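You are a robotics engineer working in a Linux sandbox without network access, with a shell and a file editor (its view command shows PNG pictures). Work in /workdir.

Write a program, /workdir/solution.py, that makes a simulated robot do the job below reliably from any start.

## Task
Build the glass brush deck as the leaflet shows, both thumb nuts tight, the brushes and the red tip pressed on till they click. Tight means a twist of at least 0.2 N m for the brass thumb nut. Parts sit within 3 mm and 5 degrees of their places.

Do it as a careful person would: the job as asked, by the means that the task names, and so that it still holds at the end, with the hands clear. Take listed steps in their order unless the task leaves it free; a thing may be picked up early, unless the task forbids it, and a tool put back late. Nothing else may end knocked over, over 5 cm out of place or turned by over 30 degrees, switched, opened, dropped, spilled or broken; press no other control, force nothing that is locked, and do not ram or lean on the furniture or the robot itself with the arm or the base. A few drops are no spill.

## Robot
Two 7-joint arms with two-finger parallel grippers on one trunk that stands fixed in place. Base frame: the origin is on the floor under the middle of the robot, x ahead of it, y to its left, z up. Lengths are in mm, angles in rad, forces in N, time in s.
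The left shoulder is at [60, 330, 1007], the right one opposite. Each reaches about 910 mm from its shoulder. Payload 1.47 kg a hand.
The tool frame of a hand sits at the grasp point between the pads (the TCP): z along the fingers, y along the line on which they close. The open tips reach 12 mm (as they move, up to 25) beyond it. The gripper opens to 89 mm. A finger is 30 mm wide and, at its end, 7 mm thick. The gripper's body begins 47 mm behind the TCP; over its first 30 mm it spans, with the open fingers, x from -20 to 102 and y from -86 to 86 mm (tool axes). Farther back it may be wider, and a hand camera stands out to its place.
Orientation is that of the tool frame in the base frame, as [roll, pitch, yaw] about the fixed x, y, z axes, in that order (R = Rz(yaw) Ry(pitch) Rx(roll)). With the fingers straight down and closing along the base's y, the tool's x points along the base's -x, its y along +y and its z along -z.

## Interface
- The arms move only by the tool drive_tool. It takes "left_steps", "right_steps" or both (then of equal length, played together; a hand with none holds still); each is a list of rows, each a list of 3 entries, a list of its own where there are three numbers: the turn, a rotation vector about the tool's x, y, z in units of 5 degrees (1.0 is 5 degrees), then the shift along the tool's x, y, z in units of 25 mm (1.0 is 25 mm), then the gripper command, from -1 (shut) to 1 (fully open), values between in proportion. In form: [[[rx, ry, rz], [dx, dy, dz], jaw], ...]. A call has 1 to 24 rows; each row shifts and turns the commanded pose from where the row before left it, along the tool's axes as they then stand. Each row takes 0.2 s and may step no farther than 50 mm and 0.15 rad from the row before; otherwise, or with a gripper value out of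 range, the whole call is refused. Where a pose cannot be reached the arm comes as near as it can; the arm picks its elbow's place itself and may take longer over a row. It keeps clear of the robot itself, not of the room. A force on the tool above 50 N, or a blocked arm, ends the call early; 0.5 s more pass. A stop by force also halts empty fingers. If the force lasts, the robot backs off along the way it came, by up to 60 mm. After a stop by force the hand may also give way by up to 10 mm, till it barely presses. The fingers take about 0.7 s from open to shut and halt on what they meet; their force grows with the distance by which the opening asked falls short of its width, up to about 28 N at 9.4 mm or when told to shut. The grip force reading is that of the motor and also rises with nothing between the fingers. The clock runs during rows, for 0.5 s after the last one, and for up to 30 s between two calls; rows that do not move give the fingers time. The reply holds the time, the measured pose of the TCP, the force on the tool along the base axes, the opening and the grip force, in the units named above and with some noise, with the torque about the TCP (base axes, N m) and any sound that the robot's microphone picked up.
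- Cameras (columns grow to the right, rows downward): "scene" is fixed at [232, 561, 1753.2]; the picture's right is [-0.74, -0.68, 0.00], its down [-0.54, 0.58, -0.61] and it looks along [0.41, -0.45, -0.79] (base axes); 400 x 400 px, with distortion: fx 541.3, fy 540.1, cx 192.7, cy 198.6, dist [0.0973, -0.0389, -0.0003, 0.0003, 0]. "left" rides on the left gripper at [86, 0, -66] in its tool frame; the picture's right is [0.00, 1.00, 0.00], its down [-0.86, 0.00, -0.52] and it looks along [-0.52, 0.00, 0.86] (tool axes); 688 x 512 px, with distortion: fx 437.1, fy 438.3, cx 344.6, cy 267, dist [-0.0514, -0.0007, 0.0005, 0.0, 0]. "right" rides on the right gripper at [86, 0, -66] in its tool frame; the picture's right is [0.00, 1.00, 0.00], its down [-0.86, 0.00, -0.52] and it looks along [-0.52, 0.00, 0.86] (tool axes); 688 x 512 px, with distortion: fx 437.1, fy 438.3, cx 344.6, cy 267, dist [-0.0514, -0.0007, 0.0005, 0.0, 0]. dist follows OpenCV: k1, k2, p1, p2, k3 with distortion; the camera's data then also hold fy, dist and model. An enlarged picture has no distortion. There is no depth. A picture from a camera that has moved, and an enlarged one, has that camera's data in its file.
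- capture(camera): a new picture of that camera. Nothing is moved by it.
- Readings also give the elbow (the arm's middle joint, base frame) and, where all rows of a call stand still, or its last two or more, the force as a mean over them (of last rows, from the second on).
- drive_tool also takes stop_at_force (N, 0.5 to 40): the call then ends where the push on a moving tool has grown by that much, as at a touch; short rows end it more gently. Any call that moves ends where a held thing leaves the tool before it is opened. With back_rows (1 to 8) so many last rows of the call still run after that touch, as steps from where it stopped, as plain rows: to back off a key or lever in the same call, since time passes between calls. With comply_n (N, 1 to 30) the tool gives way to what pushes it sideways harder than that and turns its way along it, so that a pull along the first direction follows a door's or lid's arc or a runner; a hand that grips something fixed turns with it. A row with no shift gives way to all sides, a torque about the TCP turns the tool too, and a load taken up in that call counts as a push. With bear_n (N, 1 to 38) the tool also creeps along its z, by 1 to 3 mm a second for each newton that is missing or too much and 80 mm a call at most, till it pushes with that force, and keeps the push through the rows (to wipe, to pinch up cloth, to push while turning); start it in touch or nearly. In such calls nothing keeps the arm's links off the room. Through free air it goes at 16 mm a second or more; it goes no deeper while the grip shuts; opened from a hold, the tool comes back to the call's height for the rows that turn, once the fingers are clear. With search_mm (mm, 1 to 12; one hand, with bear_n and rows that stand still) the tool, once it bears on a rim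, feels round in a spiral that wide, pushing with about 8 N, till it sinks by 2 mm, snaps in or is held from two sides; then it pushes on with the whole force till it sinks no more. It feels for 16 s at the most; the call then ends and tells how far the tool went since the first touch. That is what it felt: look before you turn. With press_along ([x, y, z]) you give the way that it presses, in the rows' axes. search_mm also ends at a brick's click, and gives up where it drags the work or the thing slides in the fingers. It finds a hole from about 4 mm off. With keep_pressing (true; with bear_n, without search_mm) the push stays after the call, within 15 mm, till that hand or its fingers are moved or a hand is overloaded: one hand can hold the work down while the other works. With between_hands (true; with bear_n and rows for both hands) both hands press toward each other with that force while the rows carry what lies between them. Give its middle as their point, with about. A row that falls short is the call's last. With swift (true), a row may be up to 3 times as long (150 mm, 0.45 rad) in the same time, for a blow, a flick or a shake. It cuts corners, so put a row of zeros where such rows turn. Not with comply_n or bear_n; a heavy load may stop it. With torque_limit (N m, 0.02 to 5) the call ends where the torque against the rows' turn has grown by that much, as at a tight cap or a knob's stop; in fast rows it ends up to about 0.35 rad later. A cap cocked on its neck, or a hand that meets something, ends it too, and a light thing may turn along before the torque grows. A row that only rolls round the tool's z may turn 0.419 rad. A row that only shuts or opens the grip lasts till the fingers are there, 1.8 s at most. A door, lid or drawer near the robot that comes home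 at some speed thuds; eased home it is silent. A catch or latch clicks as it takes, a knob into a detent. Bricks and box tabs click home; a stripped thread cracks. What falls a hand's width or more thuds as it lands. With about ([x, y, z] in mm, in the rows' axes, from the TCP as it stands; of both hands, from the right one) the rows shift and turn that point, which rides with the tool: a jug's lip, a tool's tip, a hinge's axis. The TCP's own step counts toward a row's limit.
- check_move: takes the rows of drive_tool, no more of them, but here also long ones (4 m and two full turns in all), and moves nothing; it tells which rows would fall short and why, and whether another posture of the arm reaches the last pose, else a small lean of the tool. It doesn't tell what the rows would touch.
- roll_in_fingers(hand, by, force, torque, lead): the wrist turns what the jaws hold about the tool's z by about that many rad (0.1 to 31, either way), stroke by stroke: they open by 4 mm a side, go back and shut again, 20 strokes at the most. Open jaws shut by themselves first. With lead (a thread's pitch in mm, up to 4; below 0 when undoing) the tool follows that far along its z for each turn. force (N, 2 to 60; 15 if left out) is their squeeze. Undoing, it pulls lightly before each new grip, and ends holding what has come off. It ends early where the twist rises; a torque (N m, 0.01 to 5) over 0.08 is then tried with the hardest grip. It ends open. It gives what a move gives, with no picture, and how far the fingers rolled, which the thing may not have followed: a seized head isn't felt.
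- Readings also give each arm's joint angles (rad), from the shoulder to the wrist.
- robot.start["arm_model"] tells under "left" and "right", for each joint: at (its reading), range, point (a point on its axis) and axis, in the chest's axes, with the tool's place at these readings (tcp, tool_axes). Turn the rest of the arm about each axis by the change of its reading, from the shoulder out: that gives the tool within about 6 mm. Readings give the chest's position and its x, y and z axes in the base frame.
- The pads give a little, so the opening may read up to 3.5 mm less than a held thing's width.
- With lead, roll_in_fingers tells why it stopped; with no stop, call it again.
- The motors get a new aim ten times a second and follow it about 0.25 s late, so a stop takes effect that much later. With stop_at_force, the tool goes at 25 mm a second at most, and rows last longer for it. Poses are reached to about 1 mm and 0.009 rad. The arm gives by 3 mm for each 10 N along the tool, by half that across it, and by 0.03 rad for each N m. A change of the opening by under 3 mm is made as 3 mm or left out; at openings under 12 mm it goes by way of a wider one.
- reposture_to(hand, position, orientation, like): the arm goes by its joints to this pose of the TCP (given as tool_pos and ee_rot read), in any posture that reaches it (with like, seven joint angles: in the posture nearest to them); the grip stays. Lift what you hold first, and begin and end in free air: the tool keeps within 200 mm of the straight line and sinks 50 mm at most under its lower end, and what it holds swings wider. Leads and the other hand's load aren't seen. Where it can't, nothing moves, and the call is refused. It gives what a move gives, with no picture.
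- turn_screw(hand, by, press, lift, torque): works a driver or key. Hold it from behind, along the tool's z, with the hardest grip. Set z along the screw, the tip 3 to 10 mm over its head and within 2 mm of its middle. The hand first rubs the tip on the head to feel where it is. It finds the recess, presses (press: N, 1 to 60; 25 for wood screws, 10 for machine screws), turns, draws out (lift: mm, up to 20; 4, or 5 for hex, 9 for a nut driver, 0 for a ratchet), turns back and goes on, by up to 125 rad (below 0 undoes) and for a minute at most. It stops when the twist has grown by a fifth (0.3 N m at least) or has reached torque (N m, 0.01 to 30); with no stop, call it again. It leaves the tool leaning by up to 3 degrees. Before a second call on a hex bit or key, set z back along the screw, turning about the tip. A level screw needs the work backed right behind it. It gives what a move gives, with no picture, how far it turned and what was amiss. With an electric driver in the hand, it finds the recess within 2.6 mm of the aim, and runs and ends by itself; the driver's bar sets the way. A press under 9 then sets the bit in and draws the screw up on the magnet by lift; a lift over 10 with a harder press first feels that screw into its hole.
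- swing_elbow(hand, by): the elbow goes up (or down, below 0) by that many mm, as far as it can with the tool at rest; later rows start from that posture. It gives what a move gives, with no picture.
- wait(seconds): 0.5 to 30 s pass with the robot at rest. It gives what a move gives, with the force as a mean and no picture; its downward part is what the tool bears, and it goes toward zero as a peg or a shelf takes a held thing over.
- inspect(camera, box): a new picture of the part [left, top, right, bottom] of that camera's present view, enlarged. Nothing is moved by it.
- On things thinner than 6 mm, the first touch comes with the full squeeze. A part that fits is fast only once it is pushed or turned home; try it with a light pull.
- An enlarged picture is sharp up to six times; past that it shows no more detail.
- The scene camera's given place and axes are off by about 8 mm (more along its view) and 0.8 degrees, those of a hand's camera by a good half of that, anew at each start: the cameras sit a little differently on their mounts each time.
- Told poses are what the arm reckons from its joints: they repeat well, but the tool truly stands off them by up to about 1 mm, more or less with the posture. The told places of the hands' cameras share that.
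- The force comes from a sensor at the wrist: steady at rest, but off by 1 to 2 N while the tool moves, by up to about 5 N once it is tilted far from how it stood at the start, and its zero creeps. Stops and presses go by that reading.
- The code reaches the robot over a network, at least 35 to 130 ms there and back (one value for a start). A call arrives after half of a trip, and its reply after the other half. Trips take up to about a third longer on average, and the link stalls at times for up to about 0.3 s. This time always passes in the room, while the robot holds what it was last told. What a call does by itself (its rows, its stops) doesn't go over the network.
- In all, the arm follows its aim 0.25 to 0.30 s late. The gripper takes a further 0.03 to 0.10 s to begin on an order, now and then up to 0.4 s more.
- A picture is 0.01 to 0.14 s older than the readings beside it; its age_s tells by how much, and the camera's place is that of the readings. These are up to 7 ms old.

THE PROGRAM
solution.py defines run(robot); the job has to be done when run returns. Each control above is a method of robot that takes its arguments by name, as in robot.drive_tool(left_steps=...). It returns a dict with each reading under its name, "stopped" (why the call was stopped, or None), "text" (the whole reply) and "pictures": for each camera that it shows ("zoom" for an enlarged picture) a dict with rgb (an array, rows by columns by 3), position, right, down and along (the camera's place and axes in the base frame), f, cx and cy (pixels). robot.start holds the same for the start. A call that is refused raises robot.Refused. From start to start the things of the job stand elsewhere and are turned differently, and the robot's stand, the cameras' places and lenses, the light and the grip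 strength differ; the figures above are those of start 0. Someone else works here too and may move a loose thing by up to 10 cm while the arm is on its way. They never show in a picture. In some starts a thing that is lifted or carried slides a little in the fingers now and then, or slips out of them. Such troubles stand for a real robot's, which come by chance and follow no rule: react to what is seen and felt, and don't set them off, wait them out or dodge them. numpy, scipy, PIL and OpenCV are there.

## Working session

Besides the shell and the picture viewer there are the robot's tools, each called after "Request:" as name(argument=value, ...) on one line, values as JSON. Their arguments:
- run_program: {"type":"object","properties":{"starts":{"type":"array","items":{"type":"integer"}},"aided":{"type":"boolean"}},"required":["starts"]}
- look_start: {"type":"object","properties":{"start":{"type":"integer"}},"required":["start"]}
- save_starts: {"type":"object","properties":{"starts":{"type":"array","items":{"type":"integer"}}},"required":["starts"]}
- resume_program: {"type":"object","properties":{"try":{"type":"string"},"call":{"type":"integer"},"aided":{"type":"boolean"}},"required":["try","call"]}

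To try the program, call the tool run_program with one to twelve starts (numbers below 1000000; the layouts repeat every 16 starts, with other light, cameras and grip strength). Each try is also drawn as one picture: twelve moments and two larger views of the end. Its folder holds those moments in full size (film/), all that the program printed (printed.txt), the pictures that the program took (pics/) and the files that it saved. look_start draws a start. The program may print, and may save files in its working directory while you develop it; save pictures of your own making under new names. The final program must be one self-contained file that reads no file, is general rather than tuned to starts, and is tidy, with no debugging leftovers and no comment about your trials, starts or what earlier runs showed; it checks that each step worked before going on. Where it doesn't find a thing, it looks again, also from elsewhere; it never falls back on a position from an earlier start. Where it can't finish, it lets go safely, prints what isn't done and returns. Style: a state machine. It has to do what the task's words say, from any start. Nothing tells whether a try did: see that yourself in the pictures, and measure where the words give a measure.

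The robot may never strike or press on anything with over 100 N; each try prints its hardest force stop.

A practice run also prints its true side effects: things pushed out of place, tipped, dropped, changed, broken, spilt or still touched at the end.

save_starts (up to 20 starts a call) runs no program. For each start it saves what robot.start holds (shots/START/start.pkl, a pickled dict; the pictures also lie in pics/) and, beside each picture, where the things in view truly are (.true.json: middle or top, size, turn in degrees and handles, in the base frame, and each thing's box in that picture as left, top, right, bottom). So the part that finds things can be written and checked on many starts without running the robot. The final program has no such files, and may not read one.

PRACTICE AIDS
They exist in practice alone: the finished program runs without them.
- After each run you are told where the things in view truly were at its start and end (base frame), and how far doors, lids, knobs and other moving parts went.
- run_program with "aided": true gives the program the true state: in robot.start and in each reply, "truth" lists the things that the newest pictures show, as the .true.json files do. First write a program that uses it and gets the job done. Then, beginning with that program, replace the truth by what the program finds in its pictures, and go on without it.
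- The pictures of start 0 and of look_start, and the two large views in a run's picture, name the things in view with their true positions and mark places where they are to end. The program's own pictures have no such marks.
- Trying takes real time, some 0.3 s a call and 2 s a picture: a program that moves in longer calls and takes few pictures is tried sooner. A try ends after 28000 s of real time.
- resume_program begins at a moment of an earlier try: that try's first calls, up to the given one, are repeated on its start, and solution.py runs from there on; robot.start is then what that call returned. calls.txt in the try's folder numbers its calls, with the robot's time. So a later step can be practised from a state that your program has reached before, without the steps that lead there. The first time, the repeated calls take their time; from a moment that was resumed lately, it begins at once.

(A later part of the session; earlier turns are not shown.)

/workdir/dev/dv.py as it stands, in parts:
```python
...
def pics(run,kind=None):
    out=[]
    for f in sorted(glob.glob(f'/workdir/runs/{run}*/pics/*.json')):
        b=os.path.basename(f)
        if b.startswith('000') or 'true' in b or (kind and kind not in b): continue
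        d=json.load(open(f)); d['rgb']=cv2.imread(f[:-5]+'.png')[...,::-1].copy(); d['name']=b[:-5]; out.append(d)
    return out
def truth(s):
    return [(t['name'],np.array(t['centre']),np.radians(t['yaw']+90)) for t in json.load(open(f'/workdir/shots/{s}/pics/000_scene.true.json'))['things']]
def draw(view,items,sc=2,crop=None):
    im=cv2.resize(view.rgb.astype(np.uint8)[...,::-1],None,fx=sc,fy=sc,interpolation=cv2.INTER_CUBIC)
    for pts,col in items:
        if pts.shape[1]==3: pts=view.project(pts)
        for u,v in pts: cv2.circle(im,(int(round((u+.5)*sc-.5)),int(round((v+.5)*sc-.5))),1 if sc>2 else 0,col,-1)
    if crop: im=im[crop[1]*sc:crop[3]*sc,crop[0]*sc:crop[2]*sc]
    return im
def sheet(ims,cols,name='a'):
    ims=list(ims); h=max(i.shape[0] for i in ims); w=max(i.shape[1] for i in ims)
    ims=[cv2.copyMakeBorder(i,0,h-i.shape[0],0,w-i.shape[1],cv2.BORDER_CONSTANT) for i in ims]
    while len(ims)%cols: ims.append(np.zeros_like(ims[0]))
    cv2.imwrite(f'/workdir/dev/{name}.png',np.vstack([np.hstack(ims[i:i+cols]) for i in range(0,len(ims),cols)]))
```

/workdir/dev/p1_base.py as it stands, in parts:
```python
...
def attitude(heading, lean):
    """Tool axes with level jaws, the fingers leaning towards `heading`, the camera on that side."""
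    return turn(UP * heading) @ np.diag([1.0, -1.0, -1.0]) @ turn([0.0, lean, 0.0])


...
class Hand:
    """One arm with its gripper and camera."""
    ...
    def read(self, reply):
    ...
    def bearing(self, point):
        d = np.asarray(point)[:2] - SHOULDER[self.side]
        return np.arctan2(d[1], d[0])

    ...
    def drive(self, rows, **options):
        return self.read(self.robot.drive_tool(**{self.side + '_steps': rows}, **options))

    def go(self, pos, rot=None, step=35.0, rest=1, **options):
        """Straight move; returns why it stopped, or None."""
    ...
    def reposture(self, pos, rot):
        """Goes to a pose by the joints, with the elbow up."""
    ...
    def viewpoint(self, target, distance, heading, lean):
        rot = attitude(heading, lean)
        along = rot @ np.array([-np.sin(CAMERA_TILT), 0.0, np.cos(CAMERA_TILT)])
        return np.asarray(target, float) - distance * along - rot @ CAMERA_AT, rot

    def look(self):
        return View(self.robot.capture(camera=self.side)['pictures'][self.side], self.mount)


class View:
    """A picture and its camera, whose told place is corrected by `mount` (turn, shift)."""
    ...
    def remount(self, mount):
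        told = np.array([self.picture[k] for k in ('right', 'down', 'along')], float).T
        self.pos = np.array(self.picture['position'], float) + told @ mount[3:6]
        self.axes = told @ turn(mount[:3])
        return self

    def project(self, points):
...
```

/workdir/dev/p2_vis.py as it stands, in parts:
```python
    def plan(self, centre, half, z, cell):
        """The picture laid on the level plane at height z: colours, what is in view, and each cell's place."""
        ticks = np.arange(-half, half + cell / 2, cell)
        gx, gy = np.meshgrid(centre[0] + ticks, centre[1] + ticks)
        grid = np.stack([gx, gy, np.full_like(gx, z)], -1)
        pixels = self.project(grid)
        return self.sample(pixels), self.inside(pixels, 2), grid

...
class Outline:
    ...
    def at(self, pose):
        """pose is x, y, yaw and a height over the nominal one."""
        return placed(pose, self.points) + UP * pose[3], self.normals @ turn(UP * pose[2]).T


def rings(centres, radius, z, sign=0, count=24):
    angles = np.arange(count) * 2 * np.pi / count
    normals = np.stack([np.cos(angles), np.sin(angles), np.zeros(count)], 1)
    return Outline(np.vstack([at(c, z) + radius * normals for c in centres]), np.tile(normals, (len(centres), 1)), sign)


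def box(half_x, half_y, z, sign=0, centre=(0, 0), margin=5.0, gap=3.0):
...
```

View /workdir/dev/a.png

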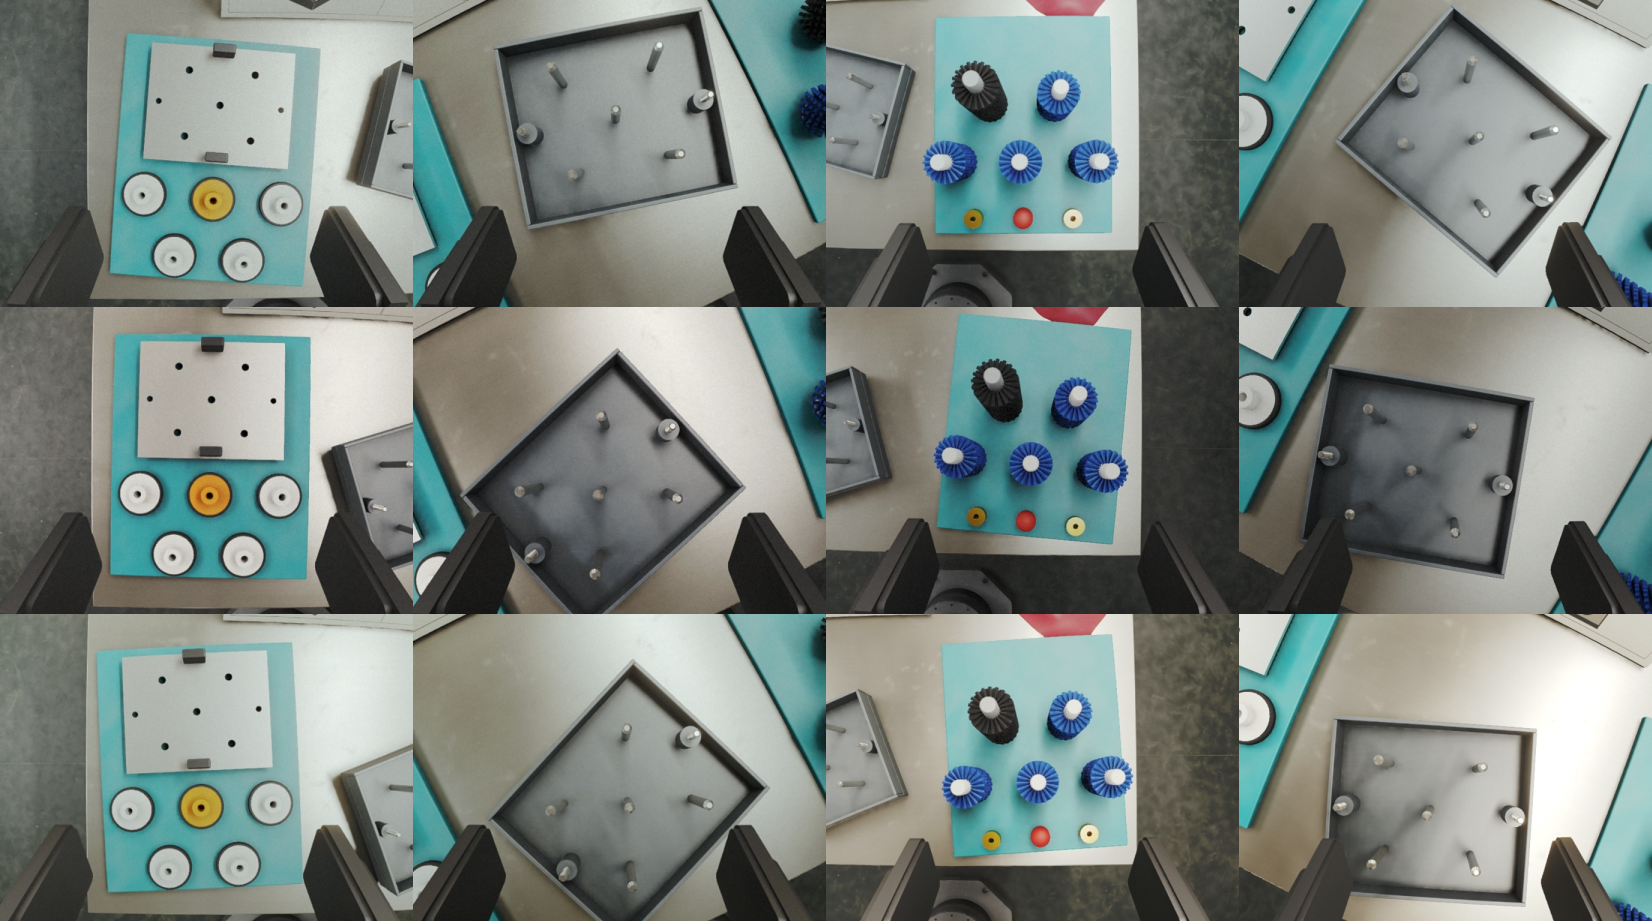

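```bash
cd /workdir/dev; cat >> p2_vis.py <<'EOF'

def search(view, outline, centre, half, yaws=(0.0,), cell=1.0, count=1):
    """Best places (score, pose) of an outline within `half` of `centre`, by the directions of edges."""
    pad = int(np.ceil(np.linalg.norm(outline.points[:, :2], axis=1).max() / cell)) + 1
    rgb, shown, grid = view.plan(centre, (int(half / cell) + pad) * cell, outline.points[:, 2].mean(), cell)
    rgb = cv2.GaussianBlur(rgb, (0, 0), 0.9)
    gx, gy = cv2.Sobel(rgb, -1, 1, 0) / 8, cv2.Sobel(rgb, -1, 0, 1) / 8
    energy = (gx * gx + gy * gy).mean(2) + 16.0
    field = np.dstack([(gx * gx - gy * gy).mean(2) / energy, (2 * gx * gy).mean(2) / energy,
                       gx.mean(2) / np.sqrt(energy), gy.mean(2) / np.sqrt(energy)]) * shown[..., None]
    signed = outline.sign != 0
    scores = []
    for yaw in yaws:
        points, n = outline.at([0, 0, yaw, 0])
        weights = np.stack([(n[:, 0] ** 2 - n[:, 1] ** 2) * ~signed, 2 * n[:, 0] * n[:, 1] * ~signed,
                            n[:, 0] * outline.sign, n[:, 1] * outline.sign], 1) / len(n)
        kernel = np.zeros((2 * pad + 1, 2 * pad + 1, 4), np.float32)
        cells = np.rint(points[:, :2] / cell).astype(int) + pad
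        np.add.at(kernel, (cells[:, 1], cells[:, 0]), weights)
        scores.append(cv2.matchTemplate(field.astype(np.float32), kernel, cv2.TM_CCORR))
    which, score = np.argmax(scores, 0), np.max(scores, 0)
    places = []
    for _ in range(count):
        row, col = np.unravel_index(np.argmax(score), score.shape)
        places.append((float(score[row, col]), np.r_[grid[row + pad, col + pad, :2], yaws[which[row, col]], 0.0]))
        cv2.circle(score, (int(col), int(row)), int(16 / cell), -1.0, -1)
    return places


def gaps(view, outline, pose, edges):
    _, found, pixels, across = edges
    return np.sum((view.project(outline.at(pose)[0][found]) - pixels[found]) * across[found], 1)


def fit(view, outline, pose, free=(0, 1), reaches=(3.0, 1.5, 1.0)):
    """Draws an outline onto the picture's edges. Gives the pose and the share of the outline that matches."""
    pose = np.array(pose, float)
    free = list(free)
    unit = np.array([1.0, 1.0, 0.01, 1.0])[free]
    for reach in reaches:
        edges = view.edges(outline, pose, reach)
        if edges[1].sum() < 10:
            return pose, 0.0

        def moved(change):
            new = pose.copy()
            new[free] += change * unit
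            return new

        soft = 0.35 * reach * view.focal[0] / 437.0 + 0.2
        pose = moved(least_squares(lambda c: np.r_[gaps(view, outline, moved(c), edges), 0.05 * c],
                                   np.zeros(len(free)), loss='cauchy', f_scale=soft).x)
    scale = view.focal[0] / np.linalg.norm(at(pose, outline.points[0, 2]) - view.pos)
    return pose, float(np.sum(np.abs(gaps(view, outline, pose, edges)) < max(0.45 * scale, 0.8)) / len(outline.points))


def solve_mount(views, outline, poses):
    """The camera's correction from several views of one thing, given its pose as each view has it."""
    state = np.r_[np.zeros(6), np.median(poses, 0)]
    unit = np.array([0.002] * 3 + [1.0] * 3 + [1.0, 1.0, 0.01, 1.0])
    edges = [view.edges(outline, pose, 2.0) for view, pose in zip(views, poses)]

    def misfit(x):
        x = x * unit
        return np.concatenate([gaps(v.remount(x[:6]), outline, x[6:], e) for v, e in zip(views, edges)])

    for soft, reach in ((3.0, 2.0), (0.7, 1.2), (0.5, 1.2)):
        state = least_squares(misfit, state / unit, loss='cauchy', f_scale=soft).x * unit
        edges = [view.remount(state[:6]).edges(outline, state[6:], reach) for view in views]
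    shares = [np.sum(np.abs(gaps(v, outline, state[6:], e)) < 1.0) / len(outline.points) for v, e in zip(views, edges)]
    return state[:6], state[6:], shares

EOF
cat > t1.py <<'EOF'
from dv import *
import time
SP=[(0,0),(42,-42),(42,42),(-42,-42),(-42,42)]; ST=[(0,-78),(0,78)]
CASE=box(82,94,776)+box(78,90,776,1)
PLATE=box(74,92,759)+rings(SP,4.5,759,1,16)+rings(ST,3.5,759,1,12)
np.set_printoptions(precision=3)
for s in (0,1,5):
    P=pics(f'008_start{s}'); T=truth(s)
    for name,O,idx,c in (('plate',PLATE,range(0,6),(785,290)),('caseL',CASE,range(6,9),(700,0)),('caseR',CASE,range(15,18),(700,0))):
        V=[View(P[i],np.zeros(6)) for i in idx]; poses=[]
        for v in V:
            t=time.time()
            sc,p=search(v,O,c,120,np.radians(np.arange(-60,60,2.)),2.0)[0]
            p2,q=fit(v,O,p,(0,1,2,3),(5,3,1.5,1)); poses.append(p2)
            print('  ',name,round(sc,2),p2,round(q,2),round(time.time()-t,2))
        m,p,sh=solve_mount(V,O,poses)
        print(s,name,'mount',m[:3]*1000,m[3:],'pose',p,np.array(sh),[ (t[1],round(t[2],3)) for t in T if name[:4] in t[0]])
        if name=='plate': mL=m
        if name=='caseL':
            for v in V: print('     with plate mount',fit(v.remount(mL),O,p,(0,1,2,3),(5,3,1.5,1)))
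EOF
python3 t1.py
```

```text
   plate 0.84 [782.589 274.893  -0.078   7.765] 0.97 0.77
   plate 0.86 [780.042 278.36   -0.079   5.968] 0.97 0.72
   plate 0.75 [778.418 274.848  -0.077   8.901] 0.96 0.73
   plate 0.72 [779.304 272.664  -0.076   9.643] 0.95 0.69
   plate 0.84 [781.804 269.702  -0.078   7.852] 0.96 0.75
   plate 0.83 [781.955 273.771  -0.078   7.605] 0.97 0.77
0 plate mount [-5.784  8.815  6.22 ] [-1.363  3.24   6.462] pose [777.138 272.244  -0.083   0.931] [0.965 0.968 0.965 0.974 0.958 0.974] [(array([779., 271., 767.]), np.float64(-0.07))]
   caseL 0.7 [734.682 -21.655  -0.26    2.881] 0.75 0.78
   caseL 0.63 [734.176 -21.904  -0.257   5.193] 0.65 0.9
   caseL 0.71 [733.258 -25.355  -0.26    4.293] 0.77 0.93
0 caseL mount [ 17.82   51.649 -18.566] [-46.018   9.245   3.052] pose [744.188   6.893  -0.247   4.414] [0.678 0.505 0.596] [(array([731., -24., 774.]), np.float64(-0.262))]
     with plate mount (array([741.764,   6.933,  -0.266,   2.676]), 0.25)
     with plate mount (array([743.267,   6.173,  -0.271,  -2.853]), 0.37383177570093457)
     with plate mount (array([742.179,   7.13 ,  -0.266,   2.41 ]), 0.22897196261682243)
   caseR 0.88 [728.94  -25.763  -0.225  -1.286] 0.37 0.98
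   caseR 0.84 [728.297 -26.69   -0.256  -2.253] 0.65 0.96
   caseR 0.91 [726.795 -27.369  -0.256  -0.592] 0.78 0.95
0 caseR mount [15.215  9.134 14.638] [-1258.524     7.262    18.072] pose [ 183.539 1105.014   -0.271  -17.588] [0.647 0.75  0.794] [(array([731., -24., 774.]), np.float64(-0.262))]
   plate 0.83 [800.505 283.832  -0.018  10.771] 0.97 0.84
   plate 0.77 [801.005 290.734  -0.018   9.767] 0.94 0.83
   plate 0.55 [796.737 284.888  -0.02   12.462] 0.92 0.75
   plate 0.66 [794.74  283.85   -0.019  11.525] 0.96 0.75
   plate 0.82 [797.913 281.107  -0.016   9.123] 0.95 0.77
   plate 0.77 [800.411 284.711  -0.018  10.189] 0.97 0.77
1 plate mount [ -3.467 -10.771  10.194] [1.348 4.021 9.287] pose [795.376 285.602  -0.03    0.751] [0.974 0.933 0.962 0.958 0.952 0.971] [(array([795., 287., 767.]), np.float64(-0.017))]
   caseL 0.72 [689.23   11.247   0.291  -0.941] 0.5 0.85
   caseL 0.51 [689.538  12.456   0.286   3.255] 0.38 0.91
   caseL 0.57 [688.941  13.077   0.288   1.247] 0.44 0.88
1 caseL mount [ -2.2   -11.453  26.208] [-18.256   3.761  -2.043] pose [695.021  34.48    0.264   3.604] [0.306 0.495 0.477] [(array([685.,  16., 774.]), np.float64(0.297))]
     with plate mount (array([693.107,  33.954,   0.281,   0.996]), 0.17990654205607476)
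     with plate mount (array([692.529,  34.273,   0.222,   2.361]), 0.08644859813084112)
     with plate mount (array([692.294,  33.162,   0.281,   5.406]), 0.17990654205607476)
   caseR 0.9 [689.303  12.788   0.277  -3.451] 0.75 0.88
   caseR 0.79 [687.546  12.965   0.278  -1.509] 0.58 0.92
   caseR 0.86 [689.421  13.285   0.277  -1.844] 0.67 0.85
1 caseR mount [  0.412  -5.113 -41.614] [222.808   2.68    1.743] pose [ 781.989 -188.005    0.319   -4.043] [0.785 0.617 0.685] [(array([685.,  16., 774.]), np.float64(0.297))]
   plate 0.75 [795.65  305.758   0.049  11.036] 0.97 0.81
   plate 0.78 [790.567 308.736   0.048   8.76 ] 0.94 0.8
   plate 0.55 [787.999 305.772   0.049  12.148] 0.92 0.77
   plate 0.56 [792.701 304.791   0.051  12.304] 0.9 0.72
   plate 0.73 [796.782 299.531   0.049  10.435] 0.97 0.72
   plate 0.71 [794.731 305.449   0.048  10.62 ] 0.97 0.72
5 plate mount [-13.491   5.44  -12.918] [3.013 0.98  8.47 ] pose [789.921 301.782   0.062   0.717] [0.971 0.936 0.955 0.971 0.971 0.971] [(array([789., 300., 767.]), np.float64(0.052))]
   caseL 0.73 [676.847  -5.224   0.373  -2.811] 0.44 0.78
   caseL 0.54 [678.991   0.755   0.379   3.094] 0.59 0.77
   caseL 0.65 [675.995  -3.928   0.379   0.733] 0.39 0.86
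5 caseL mount [  -2.405   34.225 -266.579] [-182.638   16.23     3.024] pose [737.246 152.06    0.647  -1.823] [0.451 0.402 0.386] [(array([670.,  -7., 774.]), np.float64(0.367))]
     with plate mount (array([739.169, 151.958,   0.63 ,  -3.07 ]), 0.056074766355140186)
     with plate mount (array([734.768, 153.906,   0.644,   2.953]), 0.053738317757009345)
     with plate mount (array([734.771, 163.388,   0.703, -31.772]), 0.04439252336448598)
   caseR 0.89 [662.625 -10.569   0.382  -2.12 ] 0.96 0.85
   caseR 0.7 [661.867 -10.622   0.383  -4.53 ] 0.58 0.93
   caseR 0.81 [663.421 -10.392   0.383  -1.996] 0.8 0.93
5 caseR mount [ 10.56    0.01  -19.175] [-32.094  -1.519   4.623] pose [653.349  19.881   0.401  -7.197] [0.981 0.607 0.9  ] [(array([670.,  -7., 774.]), np.float64(0.367))]
```

```bash
cd /workdir/dev; cat > t2.py <<'EOF'
from dv import *
SP=[(0,0),(42,-42),(42,42),(-42,-42),(-42,42)]; ST=[(0,-78),(0,78)]
CASE=box(82,94,776)+box(78,90,776,1)
mounts={0:np.r_[-5.784e-3,8.815e-3,6.22e-3,-1.363,3.24,6.462],1:np.r_[-3.467e-3,-10.771e-3,10.194e-3,1.348,4.021,9.287]}
ims=[]
for s,c in ((0,[731,-24,-.262,0]),(1,[685,16,.297,0])):
    P=pics(f'008_start{s}')
    for i in (8,):
        v=View(P[i],mounts[s]); p,q=fit(v,CASE,c,(0,1,2),(4,2,1)); print(p,q)
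        ims.append(draw(v,[(CASE.at(p)[0],(0,0,255)),(rings(SP,2,808).at(p)[0],(0,255,0)),(rings(ST,10,776).at(p)[0],(0,255,0))],3,(280,0,600,300)))
sheet(ims,2)
EOF
python3 t2.py
```

```text
[730.78 -24.28  -0.27   0.  ] 0.6051401869158879
[685.17  13.52   0.28   0.  ] 0.4135514018691589
```

View /workdir/dev/a.png

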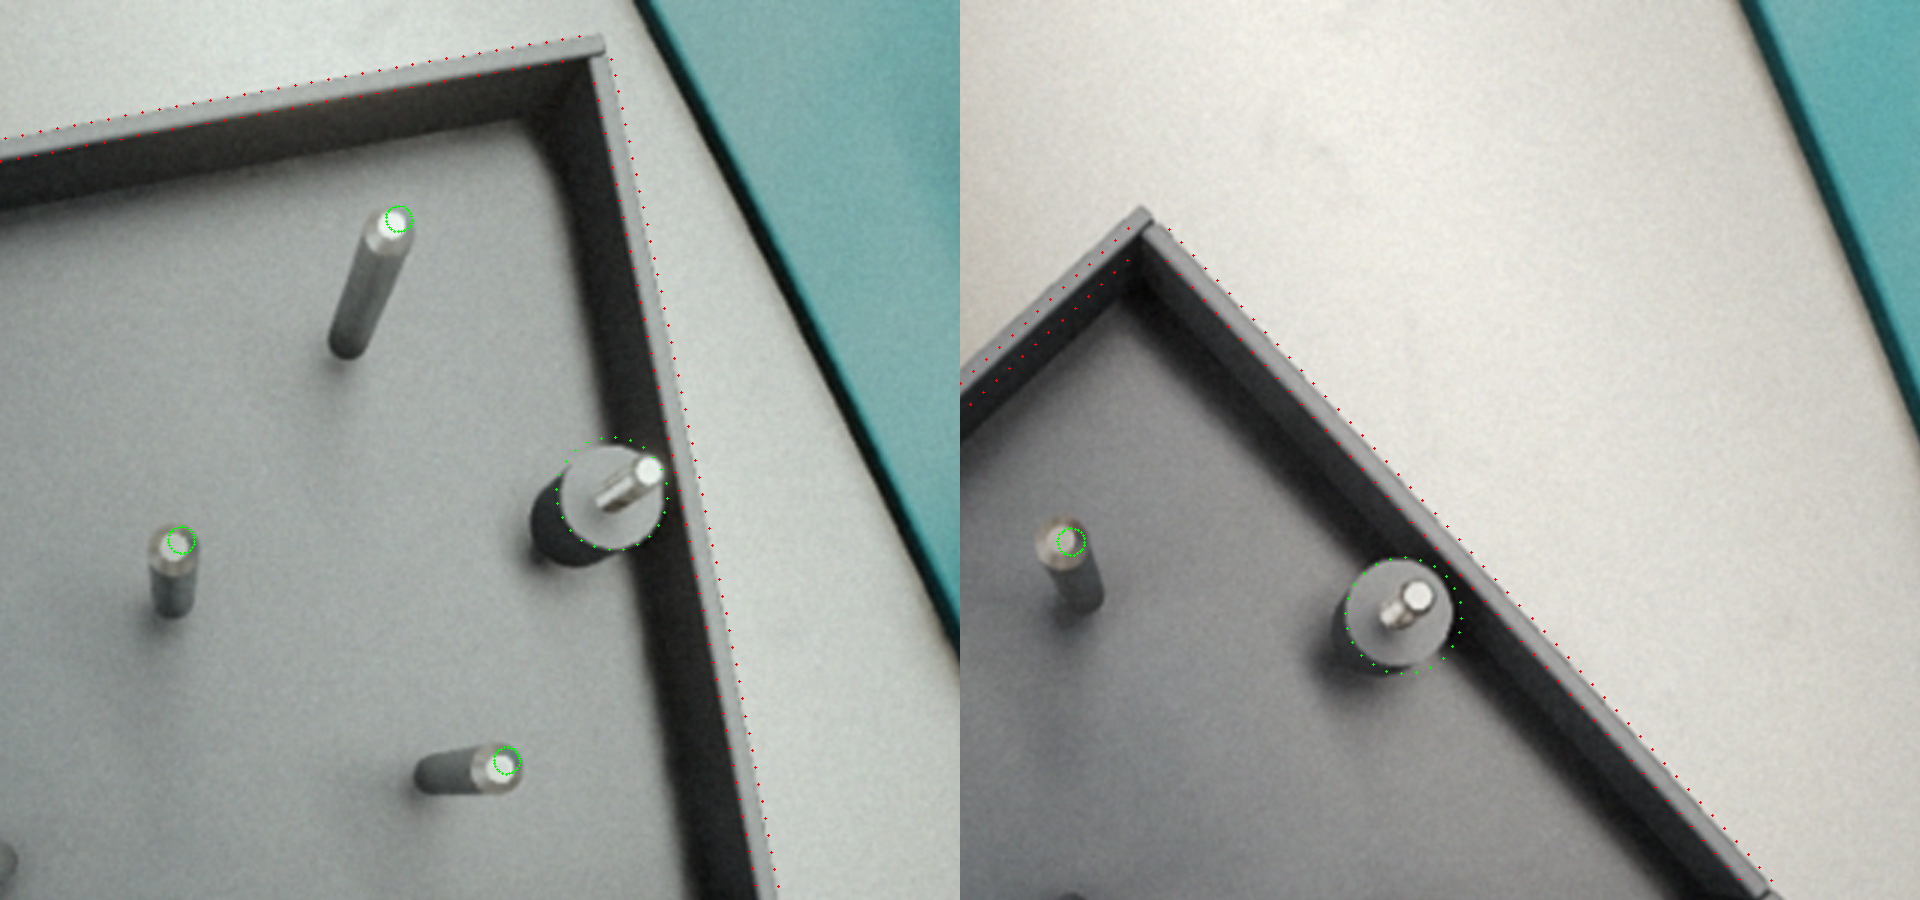

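```bash
cd /workdir/dev; python3 - <<'EOF'
s=open('p2_vis.py').read()
s=s.replace('''def search(view, outline, centre, half, yaws=(0.0,), cell=1.0, count=1):''','''def search(view, outline, centre, half, yaws=(0.0,), cell=1.0, count=1, rise=0.0):''')
s=s.replace('''outline.points[:, 2].mean(), cell)''','''outline.points[:, 2].mean() + rise, cell)''')
s=s.replace('''yaws[which[row, col]], 0.0]))''','''yaws[which[row, col]], rise]))''')
a=s.index('def solve_mount')
s=s[:a]+'''def pin_down(view, outline, guess, rises=(0.0,)):
    """Exact pose of a large thing near `guess`, and the share of its outline that matches."""
    yaws = guess[2] + np.radians(np.arange(-2, 2.1, 0.8))
    _, pose = max((search(view, outline, guess, 7, yaws, 0.8, rise=rise)[0] for rise in rises), key=lambda hit: hit[0])
    return fit(view, outline, pose, (0, 1, 2, 3), (1.8, 1.2, 1.0))


def solve_mount(views, outline, poses):
    """The camera's correction from several views of one thing, given its pose as each view has it."""
    unit = np.array([0.002] * 3 + [1.0] * 5 + [0.01])
    state = np.r_[np.zeros(6), np.median(poses, 0)[:3]] / unit
    edges = [view.edges(outline, pose, 1.2) for view, pose in zip(views, poses)]

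    def misfits(x):
        x = x * unit
        return [gaps(v.remount(x[:6]), outline, np.r_[x[6:], 0], e) for v, e in zip(views, edges)]

    for soft in (4.0, 1.0, 0.5):
        state = least_squares(lambda x: np.concatenate(misfits(x) + [0.05 * x[:6]]), state, loss='cauchy', f_scale=soft).x
    shares = [np.sum(np.abs(gap) < 1.2) / len(outline.points) for gap in misfits(state)]
    return (state * unit)[:6], np.r_[(state * unit)[6:], 0], np.array(shares)

'''
open('p2_vis.py','w').write(s)
EOF
cat p1_base.py > ../solution.py; cat >> ../solution.py <<'EOF'
def run(robot):
    L, R = Hand(robot,'left'), Hand(robot,'right')
    for H,s in ((L,1),(R,-1)):
        H.reposture([560,s*330,1020],attitude(0,0.545))
    for H,s in ((L,1),(R,-1)):
        c=np.array([700,-10,776.]); b=H.bearing(c); side=np.array([-np.sin(b),np.cos(b),0]); fw=np.array([np.cos(b),np.sin(b),0])
        for d,off,h in ((340,70*side,0),(340,-70*side,0),(220,-15*fw,0),(280,0,0.8),(280,0,-0.8)):
            p,r=H.viewpoint(c+off,d,b+h,0.545); H.reposture(p,r); H.drive([H.row()]); H.look(); print(H.side,(H.pos-p).round(1),H.joints,H.reply['t'])
        H.reposture([560,s*330,1020],attitude(0,0.545))
        for tg,d in (([715,290,757],340),([745,290,757],240),([650,290,757],200)) if s==1 else (([650,-310,760],340),([650,-310,760],230),([570,-300,760],170)):
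            H.go(*H.viewpoint(tg,d,0,0.545)); H.look()
        H.go([560,s*330,1020])
EOF
```

```text
(no output)
```

Request:
run_program(starts=[0,1,5])

```text
start 0: the program ran to its end; ended at 58 s after 48 calls; force stops 0; side effects: none; picture: runs/009_start0/film.png
truly, at the start (base frame, mm): brush deck case middle [731.0, -24.0, 774.0], turned -105.0 degrees; orange drive wheel middle [659.0, 280.0, 758.0], turned -94.0 degrees; white drive wheel middle [666.0, 369.0, 758.0], turned -94.0 degrees; white drive wheel middle [653.0, 191.0, 758.0], turned -94.0 degrees; white drive wheel middle [586.0, 330.0, 758.0], turned -94.0 degrees; white drive wheel middle [579.0, 242.0, 758.0], turned -94.0 degrees; deck plate middle [779.0, 271.0, 767.0], turned -94.0 degrees; tall black glass brush middle [732.0, -250.0, 814.0], turned -90.0 degrees; short blue glass brush middle [652.0, -208.0, 799.0], turned -90.0 degrees; short blue glass brush middle [653.0, -296.0, 799.0], turned -90.0 degrees; short blue glass brush middle [653.0, -384.0, 799.0], turned -90.0 degrees; short blue glass brush middle [733.0, -340.0, 799.0], turned -90.0 degrees; red brush tip middle [573.0, -296.0, 760.0], turned -90.0 degrees; brass thumb nut middle [572.0, -226.0, 756.0], turned -90.0 degrees; brass thumb nut middle [573.0, -366.0, 756.0], turned -90.0 degrees; brush board middle [708.0, -295.0, 753.0], turned -90.0 degrees
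truly, at the end (base frame, mm): brush deck case middle [731.0, -24.0, 774.0], turned -105.0 degrees; orange drive wheel middle [659.0, 280.0, 758.0], turned -94.0 degrees; white drive wheel middle [666.0, 369.0, 758.0], turned -94.0 degrees; white drive wheel middle [653.0, 191.0, 758.0], turned -94.0 degrees; white drive wheel middle [586.0, 330.0, 758.0], turned -94.0 degrees; white drive wheel middle [579.0, 242.0, 758.0], turned -94.0 degrees; deck plate middle [779.0, 271.0, 767.0], turned -94.0 degrees; tall black glass brush middle [732.0, -250.0, 814.0], turned -90.0 degrees; short blue glass brush middle [652.0, -208.0, 799.0], turned -90.0 degrees; short blue glass brush middle [653.0, -296.0, 799.0], turned -90.0 degrees; short blue glass brush middle [653.0, -384.0, 799.0], turned -90.0 degrees; short blue glass brush middle [733.0, -340.0, 799.0], turned -90.0 degrees; red brush tip middle [573.0, -296.0, 760.0], turned -90.0 degrees; brass thumb nut middle [572.0, -226.0, 756.0], turned -90.0 degrees; brass thumb nut middle [573.0, -366.0, 756.0], turned -90.0 degrees; brush board middle [708.0, -295.0, 753.0], turned -90.0 degrees
left [-0.6  0.  -0.2] [ 0.293  0.363  0.094  1.649  0.045  0.588 -0.145] 9.9
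left [ 0.2 -0.1  0.2] [ 0.611  0.365 -0.01   1.644 -0.099  0.592  0.182] 12.2
left [ 0.3 -0.1  0.5] [ 0.262  0.469  0.23   1.866 -0.286  0.281  0.208] 14.6
left [ 0.1 -0.1 -0.1] [ 0.836  0.592 -0.267  1.424 -0.387  0.848  1.166] 17.6
left [0.3 0.  0.2] [ 0.003  0.62   0.454  1.433  0.243  0.822 -1.087] 22.1
right [0.3 0.1 0.5] [ 0.592  0.335 -0.016  1.682 -0.099  0.588  0.187] 34.1
right [-0.1  0.3  0.3] [ 0.244  0.337  0.12   1.684  0.035  0.585 -0.138] 38.1
right [-0.1 -0.   0.4] [ 0.693  0.442 -0.232  1.909  0.29   0.265 -0.208] 40.5
right [ 0.1 -0.2 -0.3] [ 0.063  0.565  0.328  1.478  0.36   0.827 -1.159] 43.5
right [-0.1 -0.1 -0.2] [ 0.792  0.553 -0.232  1.48  -0.431  0.833  1.196] 48.2

start 1: the program ran to its end; ended at 56 s after 48 calls; force stops 0; side effects: none; picture: runs/009_start1/film.png
truly, at the start (base frame, mm): brush deck case middle [685.0, 16.0, 774.0], turned -73.0 degrees; orange drive wheel middle [675.0, 290.0, 758.0], turned -91.0 degrees; white drive wheel middle [677.0, 379.0, 758.0], turned -91.0 degrees; white drive wheel middle [673.0, 201.0, 758.0], turned -91.0 degrees; white drive wheel middle [599.0, 336.0, 758.0], turned -91.0 degrees; white drive wheel middle [597.0, 247.0, 758.0], turned -91.0 degrees; deck plate middle [795.0, 287.0, 767.0], turned -91.0 degrees; tall black glass brush middle [738.0, -266.0, 814.0], turned -95.0 degrees; short blue glass brush middle [662.0, -216.0, 799.0], turned -95.0 degrees; short blue glass brush middle [655.0, -304.0, 799.0], turned -95.0 degrees; short blue glass brush middle [647.0, -391.0, 799.0], turned -95.0 degrees; short blue glass brush middle [731.0, -355.0, 799.0], turned -95.0 degrees; red brush tip middle [575.0, -297.0, 760.0], turned -95.0 degrees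; brass thumb nut middle [581.0, -227.0, 756.0], turned -95.0 degrees; brass thumb nut middle [569.0, -367.0, 756.0], turned -95.0 degrees; brush board middle [710.0, -308.0, 753.0], turned -95.0 degrees
truly, at the end (base frame, mm): brush deck case middle [685.0, 16.0, 774.0], turned -73.0 degrees; orange drive wheel middle [675.0, 290.0, 758.0], turned -91.0 degrees; white drive wheel middle [677.0, 379.0, 758.0], turned -91.0 degrees; white drive wheel middle [673.0, 201.0, 758.0], turned -91.0 degrees; white drive wheel middle [599.0, 336.0, 758.0], turned -91.0 degrees; white drive wheel middle [597.0, 247.0, 758.0], turned -91.0 degrees; deck plate middle [795.0, 287.0, 767.0], turned -91.0 degrees; tall black glass brush middle [738.0, -266.0, 814.0], turned -95.0 degrees; short blue glass brush middle [662.0, -216.0, 799.0], turned -95.0 degrees; short blue glass brush middle [655.0, -304.0, 799.0], turned -95.0 degrees; short blue glass brush middle [647.0, -391.0, 799.0], turned -95.0 degrees; short blue glass brush middle [731.0, -355.0, 799.0], turned -95.0 degrees; red brush tip middle [575.0, -297.0, 760.0], turned -95.0 degrees; brass thumb nut middle [581.0, -227.0, 756.0], turned -95.0 degrees; brass thumb nut middle [569.0, -367.0, 756.0], turned -95.0 degrees; brush board middle [710.0, -308.0, 753.0], turned -95.0 degrees
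left [-0.   0.2 -0.2] [ 0.276  0.367  0.115  1.644  0.037  0.59  -0.143] 10.1
left [0.4 0.5 0.1] [ 0.614  0.365 -0.016  1.642 -0.093  0.593  0.175] 12.2
left [-0.   0.3 -0.3] [ 0.274  0.468  0.218  1.871 -0.283  0.274  0.204] 14.2
left [-0.2  0.1 -0.1] [ 0.841  0.593 -0.274  1.422 -0.377  0.852  1.161] 17.0
left [-0.5 -0.1 -0.1] [ 0.     0.621  0.459  1.431  0.239  0.826 -1.087] 21.2
right [ 0.2 -0.2 -0.2] [ 0.586  0.335 -0.01   1.684 -0.099  0.585  0.185] 35.6
right [ 0.4 -0.2 -0.4] [ 0.243  0.339  0.12   1.684  0.04   0.583 -0.143] 37.8
right [ 0.2 -0.   0.1] [ 0.702  0.443 -0.239  1.909  0.297  0.262 -0.216] 40.1
right [ 0.5  0.1 -0.2] [ 0.058  0.567  0.337  1.477  0.351  0.826 -1.15 ] 42.8
right [-0.3  0.2  0. ] [ 0.796  0.555 -0.236  1.473 -0.426  0.843  1.194] 47.1

start 5: the program ran to its end; ended at 52 s after 48 calls; force stops 0; side effects: none; picture: runs/009_start5/film.png
truly, at the start (base frame, mm): brush deck case middle [670.0, -7.0, 774.0], turned -69.0 degrees; orange drive wheel middle [669.0, 294.0, 758.0], turned -87.0 degrees; white drive wheel middle [665.0, 383.0, 758.0], turned -87.0 degrees; white drive wheel middle [673.0, 205.0, 758.0], turned -87.0 degrees; white drive wheel middle [590.0, 335.0, 758.0], turned -87.0 degrees; white drive wheel middle [594.0, 246.0, 758.0], turned -87.0 degrees; deck plate middle [789.0, 300.0, 767.0], turned -87.0 degrees; tall black glass brush middle [726.0, -266.0, 814.0], turned -86.0 degrees; short blue glass brush middle [643.0, -228.0, 799.0], turned -86.0 degrees; short blue glass brush middle [649.0, -316.0, 799.0], turned -86.0 degrees; short blue glass brush middle [654.0, -404.0, 799.0], turned -86.0 degrees; short blue glass brush middle [731.0, -356.0, 799.0], turned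 -86.0 degrees; red brush tip middle [569.0, -321.0, 760.0], turned -86.0 degrees; brass thumb nut middle [565.0, -251.0, 756.0], turned -86.0 degrees; brass thumb nut middle [573.0, -391.0, 756.0], turned -86.0 degrees
truly, at the end (base frame, mm): brush deck case middle [670.0, -7.0, 774.0], turned -69.0 degrees; orange drive wheel middle [669.0, 294.0, 758.0], turned -87.0 degrees; white drive wheel middle [665.0, 383.0, 758.0], turned -87.0 degrees; white drive wheel middle [673.0, 205.0, 758.0], turned -87.0 degrees; white drive wheel middle [590.0, 335.0, 758.0], turned -87.0 degrees; white drive wheel middle [594.0, 246.0, 758.0], turned -87.0 degrees; deck plate middle [789.0, 300.0, 767.0], turned -87.0 degrees; tall black glass brush middle [726.0, -266.0, 814.0], turned -86.0 degrees; short blue glass brush middle [643.0, -228.0, 799.0], turned -86.0 degrees; short blue glass brush middle [649.0, -316.0, 799.0], turned -86.0 degrees; short blue glass brush middle [654.0, -404.0, 799.0], turned -86.0 degrees; short blue glass brush middle [731.0, -356.0, 799.0], turned -86.0 degrees; red brush tip middle [569.0, -321.0, 760.0], turned -86.0 degrees; brass thumb nut middle [565.0, -251.0, 756.0], turned -86.0 degrees; brass thumb nut middle [573.0, -391.0, 756.0], turned -86.0 degrees; brush board middle [704.0, -313.0, 753.0], turned -86.0 degrees
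left [ 0.2 -0.4  0.2] [ 0.288  0.367  0.101  1.642  0.037  0.593 -0.136] 9.4
left [-0.2 -0.1  0.3] [ 0.616  0.365 -0.016  1.642 -0.101  0.595  0.185] 11.5
left [-0.2 -0.1  0.4] [ 0.276  0.466  0.216  1.871 -0.272  0.276  0.194] 13.6
left [ 0.  -0.4  0. ] [ 0.852  0.593 -0.288  1.426 -0.37   0.843  1.154] 16.4
left [ 0.1 -0.2 -0.2] [ 0.009  0.618  0.447  1.435  0.251  0.82  -1.089] 20.6
right [-0.1 -0.3  0. ] [ 0.592  0.333 -0.014  1.686 -0.103  0.586  0.185] 31.9
right [-0.   0.1  0. ] [ 0.243  0.337  0.122  1.684  0.033  0.585 -0.14 ] 34.0
right [-0.1 -0.   0.1] [ 0.693  0.442 -0.23   1.911  0.286  0.26  -0.211] 36.2
right [-0.  -0.1  0.2] [ 0.063  0.565  0.325  1.477  0.367  0.831 -1.157] 39.0
right [-0.5  0.   0.4] [ 0.77   0.552 -0.201  1.473 -0.443  0.846  1.199] 43.3
```

```bash
cd /workdir/dev; cat > t3.py <<'EOF'
from dv import *
import pickle
SP=[(0,0),(42,-42),(42,42),(-42,-42),(-42,42)]; ST=[(0,-78),(0,78)]
parts=[box(81.7,93.7,776,0),box(78.3,90.3,776,1),rings(ST,9,776,0,20)]
CASE=parts[0]+parts[1]+parts[2]
PLATE=box(74,92,759)+rings(SP,4.5,759,1,16)+rings(ST,3.5,759,1,12)
np.set_printoptions(precision=3)
M={}
for s in (0,1,5):
    P=pics(f'009_start{s}'); T=truth(s)
    for name,idx in (('left',range(0,5)),('right',range(8,13))):
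        V=[View(P[i],np.zeros(6)) for i in idx]; poses=[]; qs=[]
        for v in V:
            sc,p=search(v,CASE,(700,0),120,np.radians(np.arange(-60,60,2.)),2.0)[0]
            p2,q=pin_down(v,CASE,p,(-12,-8,-4,0,4,8,12)); poses.append(p2); qs.append((sc,q))
        m,p,sh=solve_mount(V,CASE,poses); M[s,name]=m
        print(s,name,'mount',m[:3]*1000,m[3:],'pose',p,sh.round(2),np.array(qs).T.round(2).tolist(),[ (t[1][:2].tolist(),float(round(t[2],3))) for t in T if 'case' in t[0]])
        for v in V[:]:
            v.remount(m); pp,q=pin_down(v,CASE,p); out=[]
            for O in parts:
                e=v.edges(O,pp,1.2); g=-gaps(v,O,pp,e)*(v.pos[2]-776)/437; n=O.normals[e[1]]
                out+=[np.median(g[np.abs(n[:,0])>.7]),np.median(g[np.abs(n[:,1])>.7])]
            print('    ',((pp-p)*[1,1,1000,1]).round(2),round(q,2),np.round(out,2))
        if name=='left':
            for i in (5,6):
                v=View(P[i],m); sc,p=search(v,PLATE,(785,290),120,np.radians(np.arange(-60,60,2.)),2.0)[0]
                print('   plate',pin_down(v,PLATE,p),[ (t[1][:2].tolist(),float(round(t[2],3))) for t in T if 'plate' in t[0]])
pickle.dump(M,open('M.pkl','wb'))
EOF
python3 t3.py
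```

```text
0 left mount [-4.051  9.804 -1.981] [-1.57   3.729  9.19 ] pose [730.703 -22.766  -0.258   0.   ] [0.99 0.97 0.8  0.98 0.99] [[0.68, 0.69, 0.58, 0.73, 0.75], [0.96, 0.94, 0.77, 0.97, 0.96]] [([731.0, -24.0], -0.262)]
     [0.03 0.42 0.51 0.82] 0.97 [ 0.16  0.14 -0.2  -0.12 -0.03 -0.05]
     [-0.   -0.    0.41 -0.29] 0.93 [ 0.05  0.11 -0.03 -0.13  0.09  0.11]
     [-0.11 -0.19 -0.47  0.14] 0.79 [ 0.2   0.07 -0.09 -0.07  0.07  0.05]
     [-0.02  0.11 -0.03  0.15] 0.96 [ 0.1   0.07 -0.08 -0.1   0.07  0.07]
     [ 0.13  0.04  0.13 -0.24] 0.96 [ 0.05  0.13 -0.09 -0.1   0.08  0.1 ]
   plate (array([777.566, 273.167,  -0.075,  -1.423]), 0.9711538461538461) [([779.0, 271.0], -0.07)]
   plate (array([777.932, 272.772,  -0.075,  -1.511]), 0.967948717948718) [([779.0, 271.0], -0.07)]
0 right mount [3.451 3.377 4.69 ] [-0.271 -2.111  4.593] pose [731.463 -25.204  -0.261   0.   ] [0.97 0.99 0.91 0.97 0.99] [[0.76, 0.89, 0.82, 0.81, 0.87], [0.95, 0.95, 0.91, 0.96, 0.97]] [([731.0, -24.0], -0.262)]
     [-0.23  0.42 -0.46  0.63] 0.95 [ 0.1   0.04  0.01 -0.16  0.02  0.  ]
     [ 0.08 -0.05  0.62  0.03] 0.95 [ 0.14  0.1  -0.11 -0.13  0.04  0.09]
     [ 0.02  0.01  0.28 -0.03] 0.91 [ 0.09  0.02 -0.04 -0.08  0.08  0.07]
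     [-0.02 -0.05 -0.22  0.13] 0.97 [ 0.04  0.05 -0.04 -0.08  0.08  0.04]
     [-0.05 -0.04 -0.41  0.02] 0.96 [ 0.05  0.09 -0.07 -0.08  0.08  0.08]
1 left mount [-2.35  -8.375  1.273] [ 0.754  4.939 12.027] pose [685.096  15.089   0.288   0.   ] [1.   0.93 0.91 0.98 1.  ] [[0.76, 0.8, 0.59, 0.75, 0.73], [0.98, 0.89, 0.83, 0.91, 0.95]] [([685.0, 16.0], 0.297)]
     [0.06 0.02 0.37 0.32] 0.99 [ 0.16  0.07 -0.08 -0.12  0.06  0.04]
     [ 0.01  0.11 -0.4  -0.38] 0.89 [ 0.01  0.3  -0.08 -0.17  0.05 -0.01]
     [-0.02 -0.2   0.19  0.05] 0.9 [ 0.02  0.04 -0.04 -0.04  0.08  0.05]
     [-0.01  0.17  0.22 -0.31] 0.94 [ 0.12  0.06 -0.07 -0.04  0.07  0.07]
     [0.07 0.09 0.16 0.17] 0.95 [ 0.08  0.04 -0.04 -0.07 -0.03  0.1 ]
   plate (array([794.968, 285.675,  -0.021,  -1.517]), 0.9743589743589743) [([795.0, 287.0], -0.017)]
   plate (array([794.889, 285.7  ,  -0.02 ,  -1.856]), 0.9647435897435898) [([795.0, 287.0], -0.017)]
1 right mount [  3.766  -2.753 -12.553] [-2.083  1.083  3.648] pose [685.721  16.366   0.29    0.   ] [1.   0.95 0.96 0.99 0.99] [[0.9, 0.83, 0.85, 0.86, 0.9], [0.99, 0.91, 0.93, 0.96, 0.98]] [([685.0, 16.0], 0.297)]
     [-0.06  0.1   0.3   0.05] 0.98 [ 0.09  0.05 -0.07 -0.1   0.03 -0.02]
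     [ 0.    0.02 -0.   -0.17] 0.93 [ 0.02  0.38 -0.09 -0.14 -0.06  0.02]
     [-0.05 -0.01 -0.12  0.15] 0.94 [-0.    0.06 -0.04 -0.05  0.04  0.06]
     [ 0.06  0.    0.23 -0.16] 0.97 [ 0.02  0.09 -0.05 -0.07 -0.01  0.07]
     [ 0.03 -0.04 -0.23 -0.03] 0.98 [ 0.07  0.06 -0.07 -0.05  0.04  0.06]
5 left mount [-11.247   3.414   0.982] [ 3.866  1.506 11.146] pose [671.553  -6.441   0.376   0.   ] [0.98 0.95 0.93 0.99 0.96] [[0.78, 0.79, 0.68, 0.8, 0.71], [0.94, 0.88, 0.89, 0.97, 0.92]] [([670.0, -7.0], 0.367)]
     [0.16 0.09 0.96 0.33] 0.96 [ 0.24  0.03 -0.03 -0.2  -0.07  0.04]
     [ 0.13  0.13 -0.73 -0.38] 0.91 [ 0.25  0.15 -0.1  -0.11  0.06  0.09]
     [ 0.06 -0.07 -0.12 -0.  ] 0.93 [ 0.16  0.05 -0.11 -0.07  0.11  0.08]
     [-0.13 -0.   -0.19 -0.03] 0.97 [ 0.22  0.06 -0.11 -0.08  0.11  0.11]
     [-0.08  0.08  0.38 -0.03] 0.94 [ 0.19  0.09 -0.12 -0.08  0.12  0.12]
   plate (array([790.38 , 300.669,   0.048,  -1.348]), 0.9711538461538461) [([789.0, 300.0], 0.052)]
   plate (array([790.41 , 300.419,   0.048,  -1.623]), 0.9711538461538461) [([789.0, 300.0], 0.052)]
5 right mount [8.093 3.882 5.615] [-0.202 -4.488 -2.105] pose [669.813  -8.033   0.376   0.   ] [0.96 0.93 0.91 1.   1.  ] [[0.81, 0.78, 0.81, 0.88, 0.89], [0.93, 0.88, 0.89, 0.97, 0.98]] [([670.0, -7.0], 0.367)]
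     [-0.03  0.17  0.2   0.28] 0.95 [ 0.21  0.05 -0.14 -0.11  0.04  0.06]
     [ 0.01 -0.08 -0.05 -0.28] 0.88 [ 0.33  0.07 -0.05 -0.14 -0.05  0.08]
     [ 0.02 -0.12 -0.12 -0.06] 0.9 [ 0.18 -0.01 -0.07 -0.03  0.05  0.08]
     [-0.05  0.06  0.01 -0.01] 0.99 [ 0.23  0.03 -0.07 -0.08  0.04  0.1 ]
     [ 0.04  0.08 -0.21  0.26] 0.99 [ 0.18  0.06 -0.09 -0.07 -0.    0.08]
```

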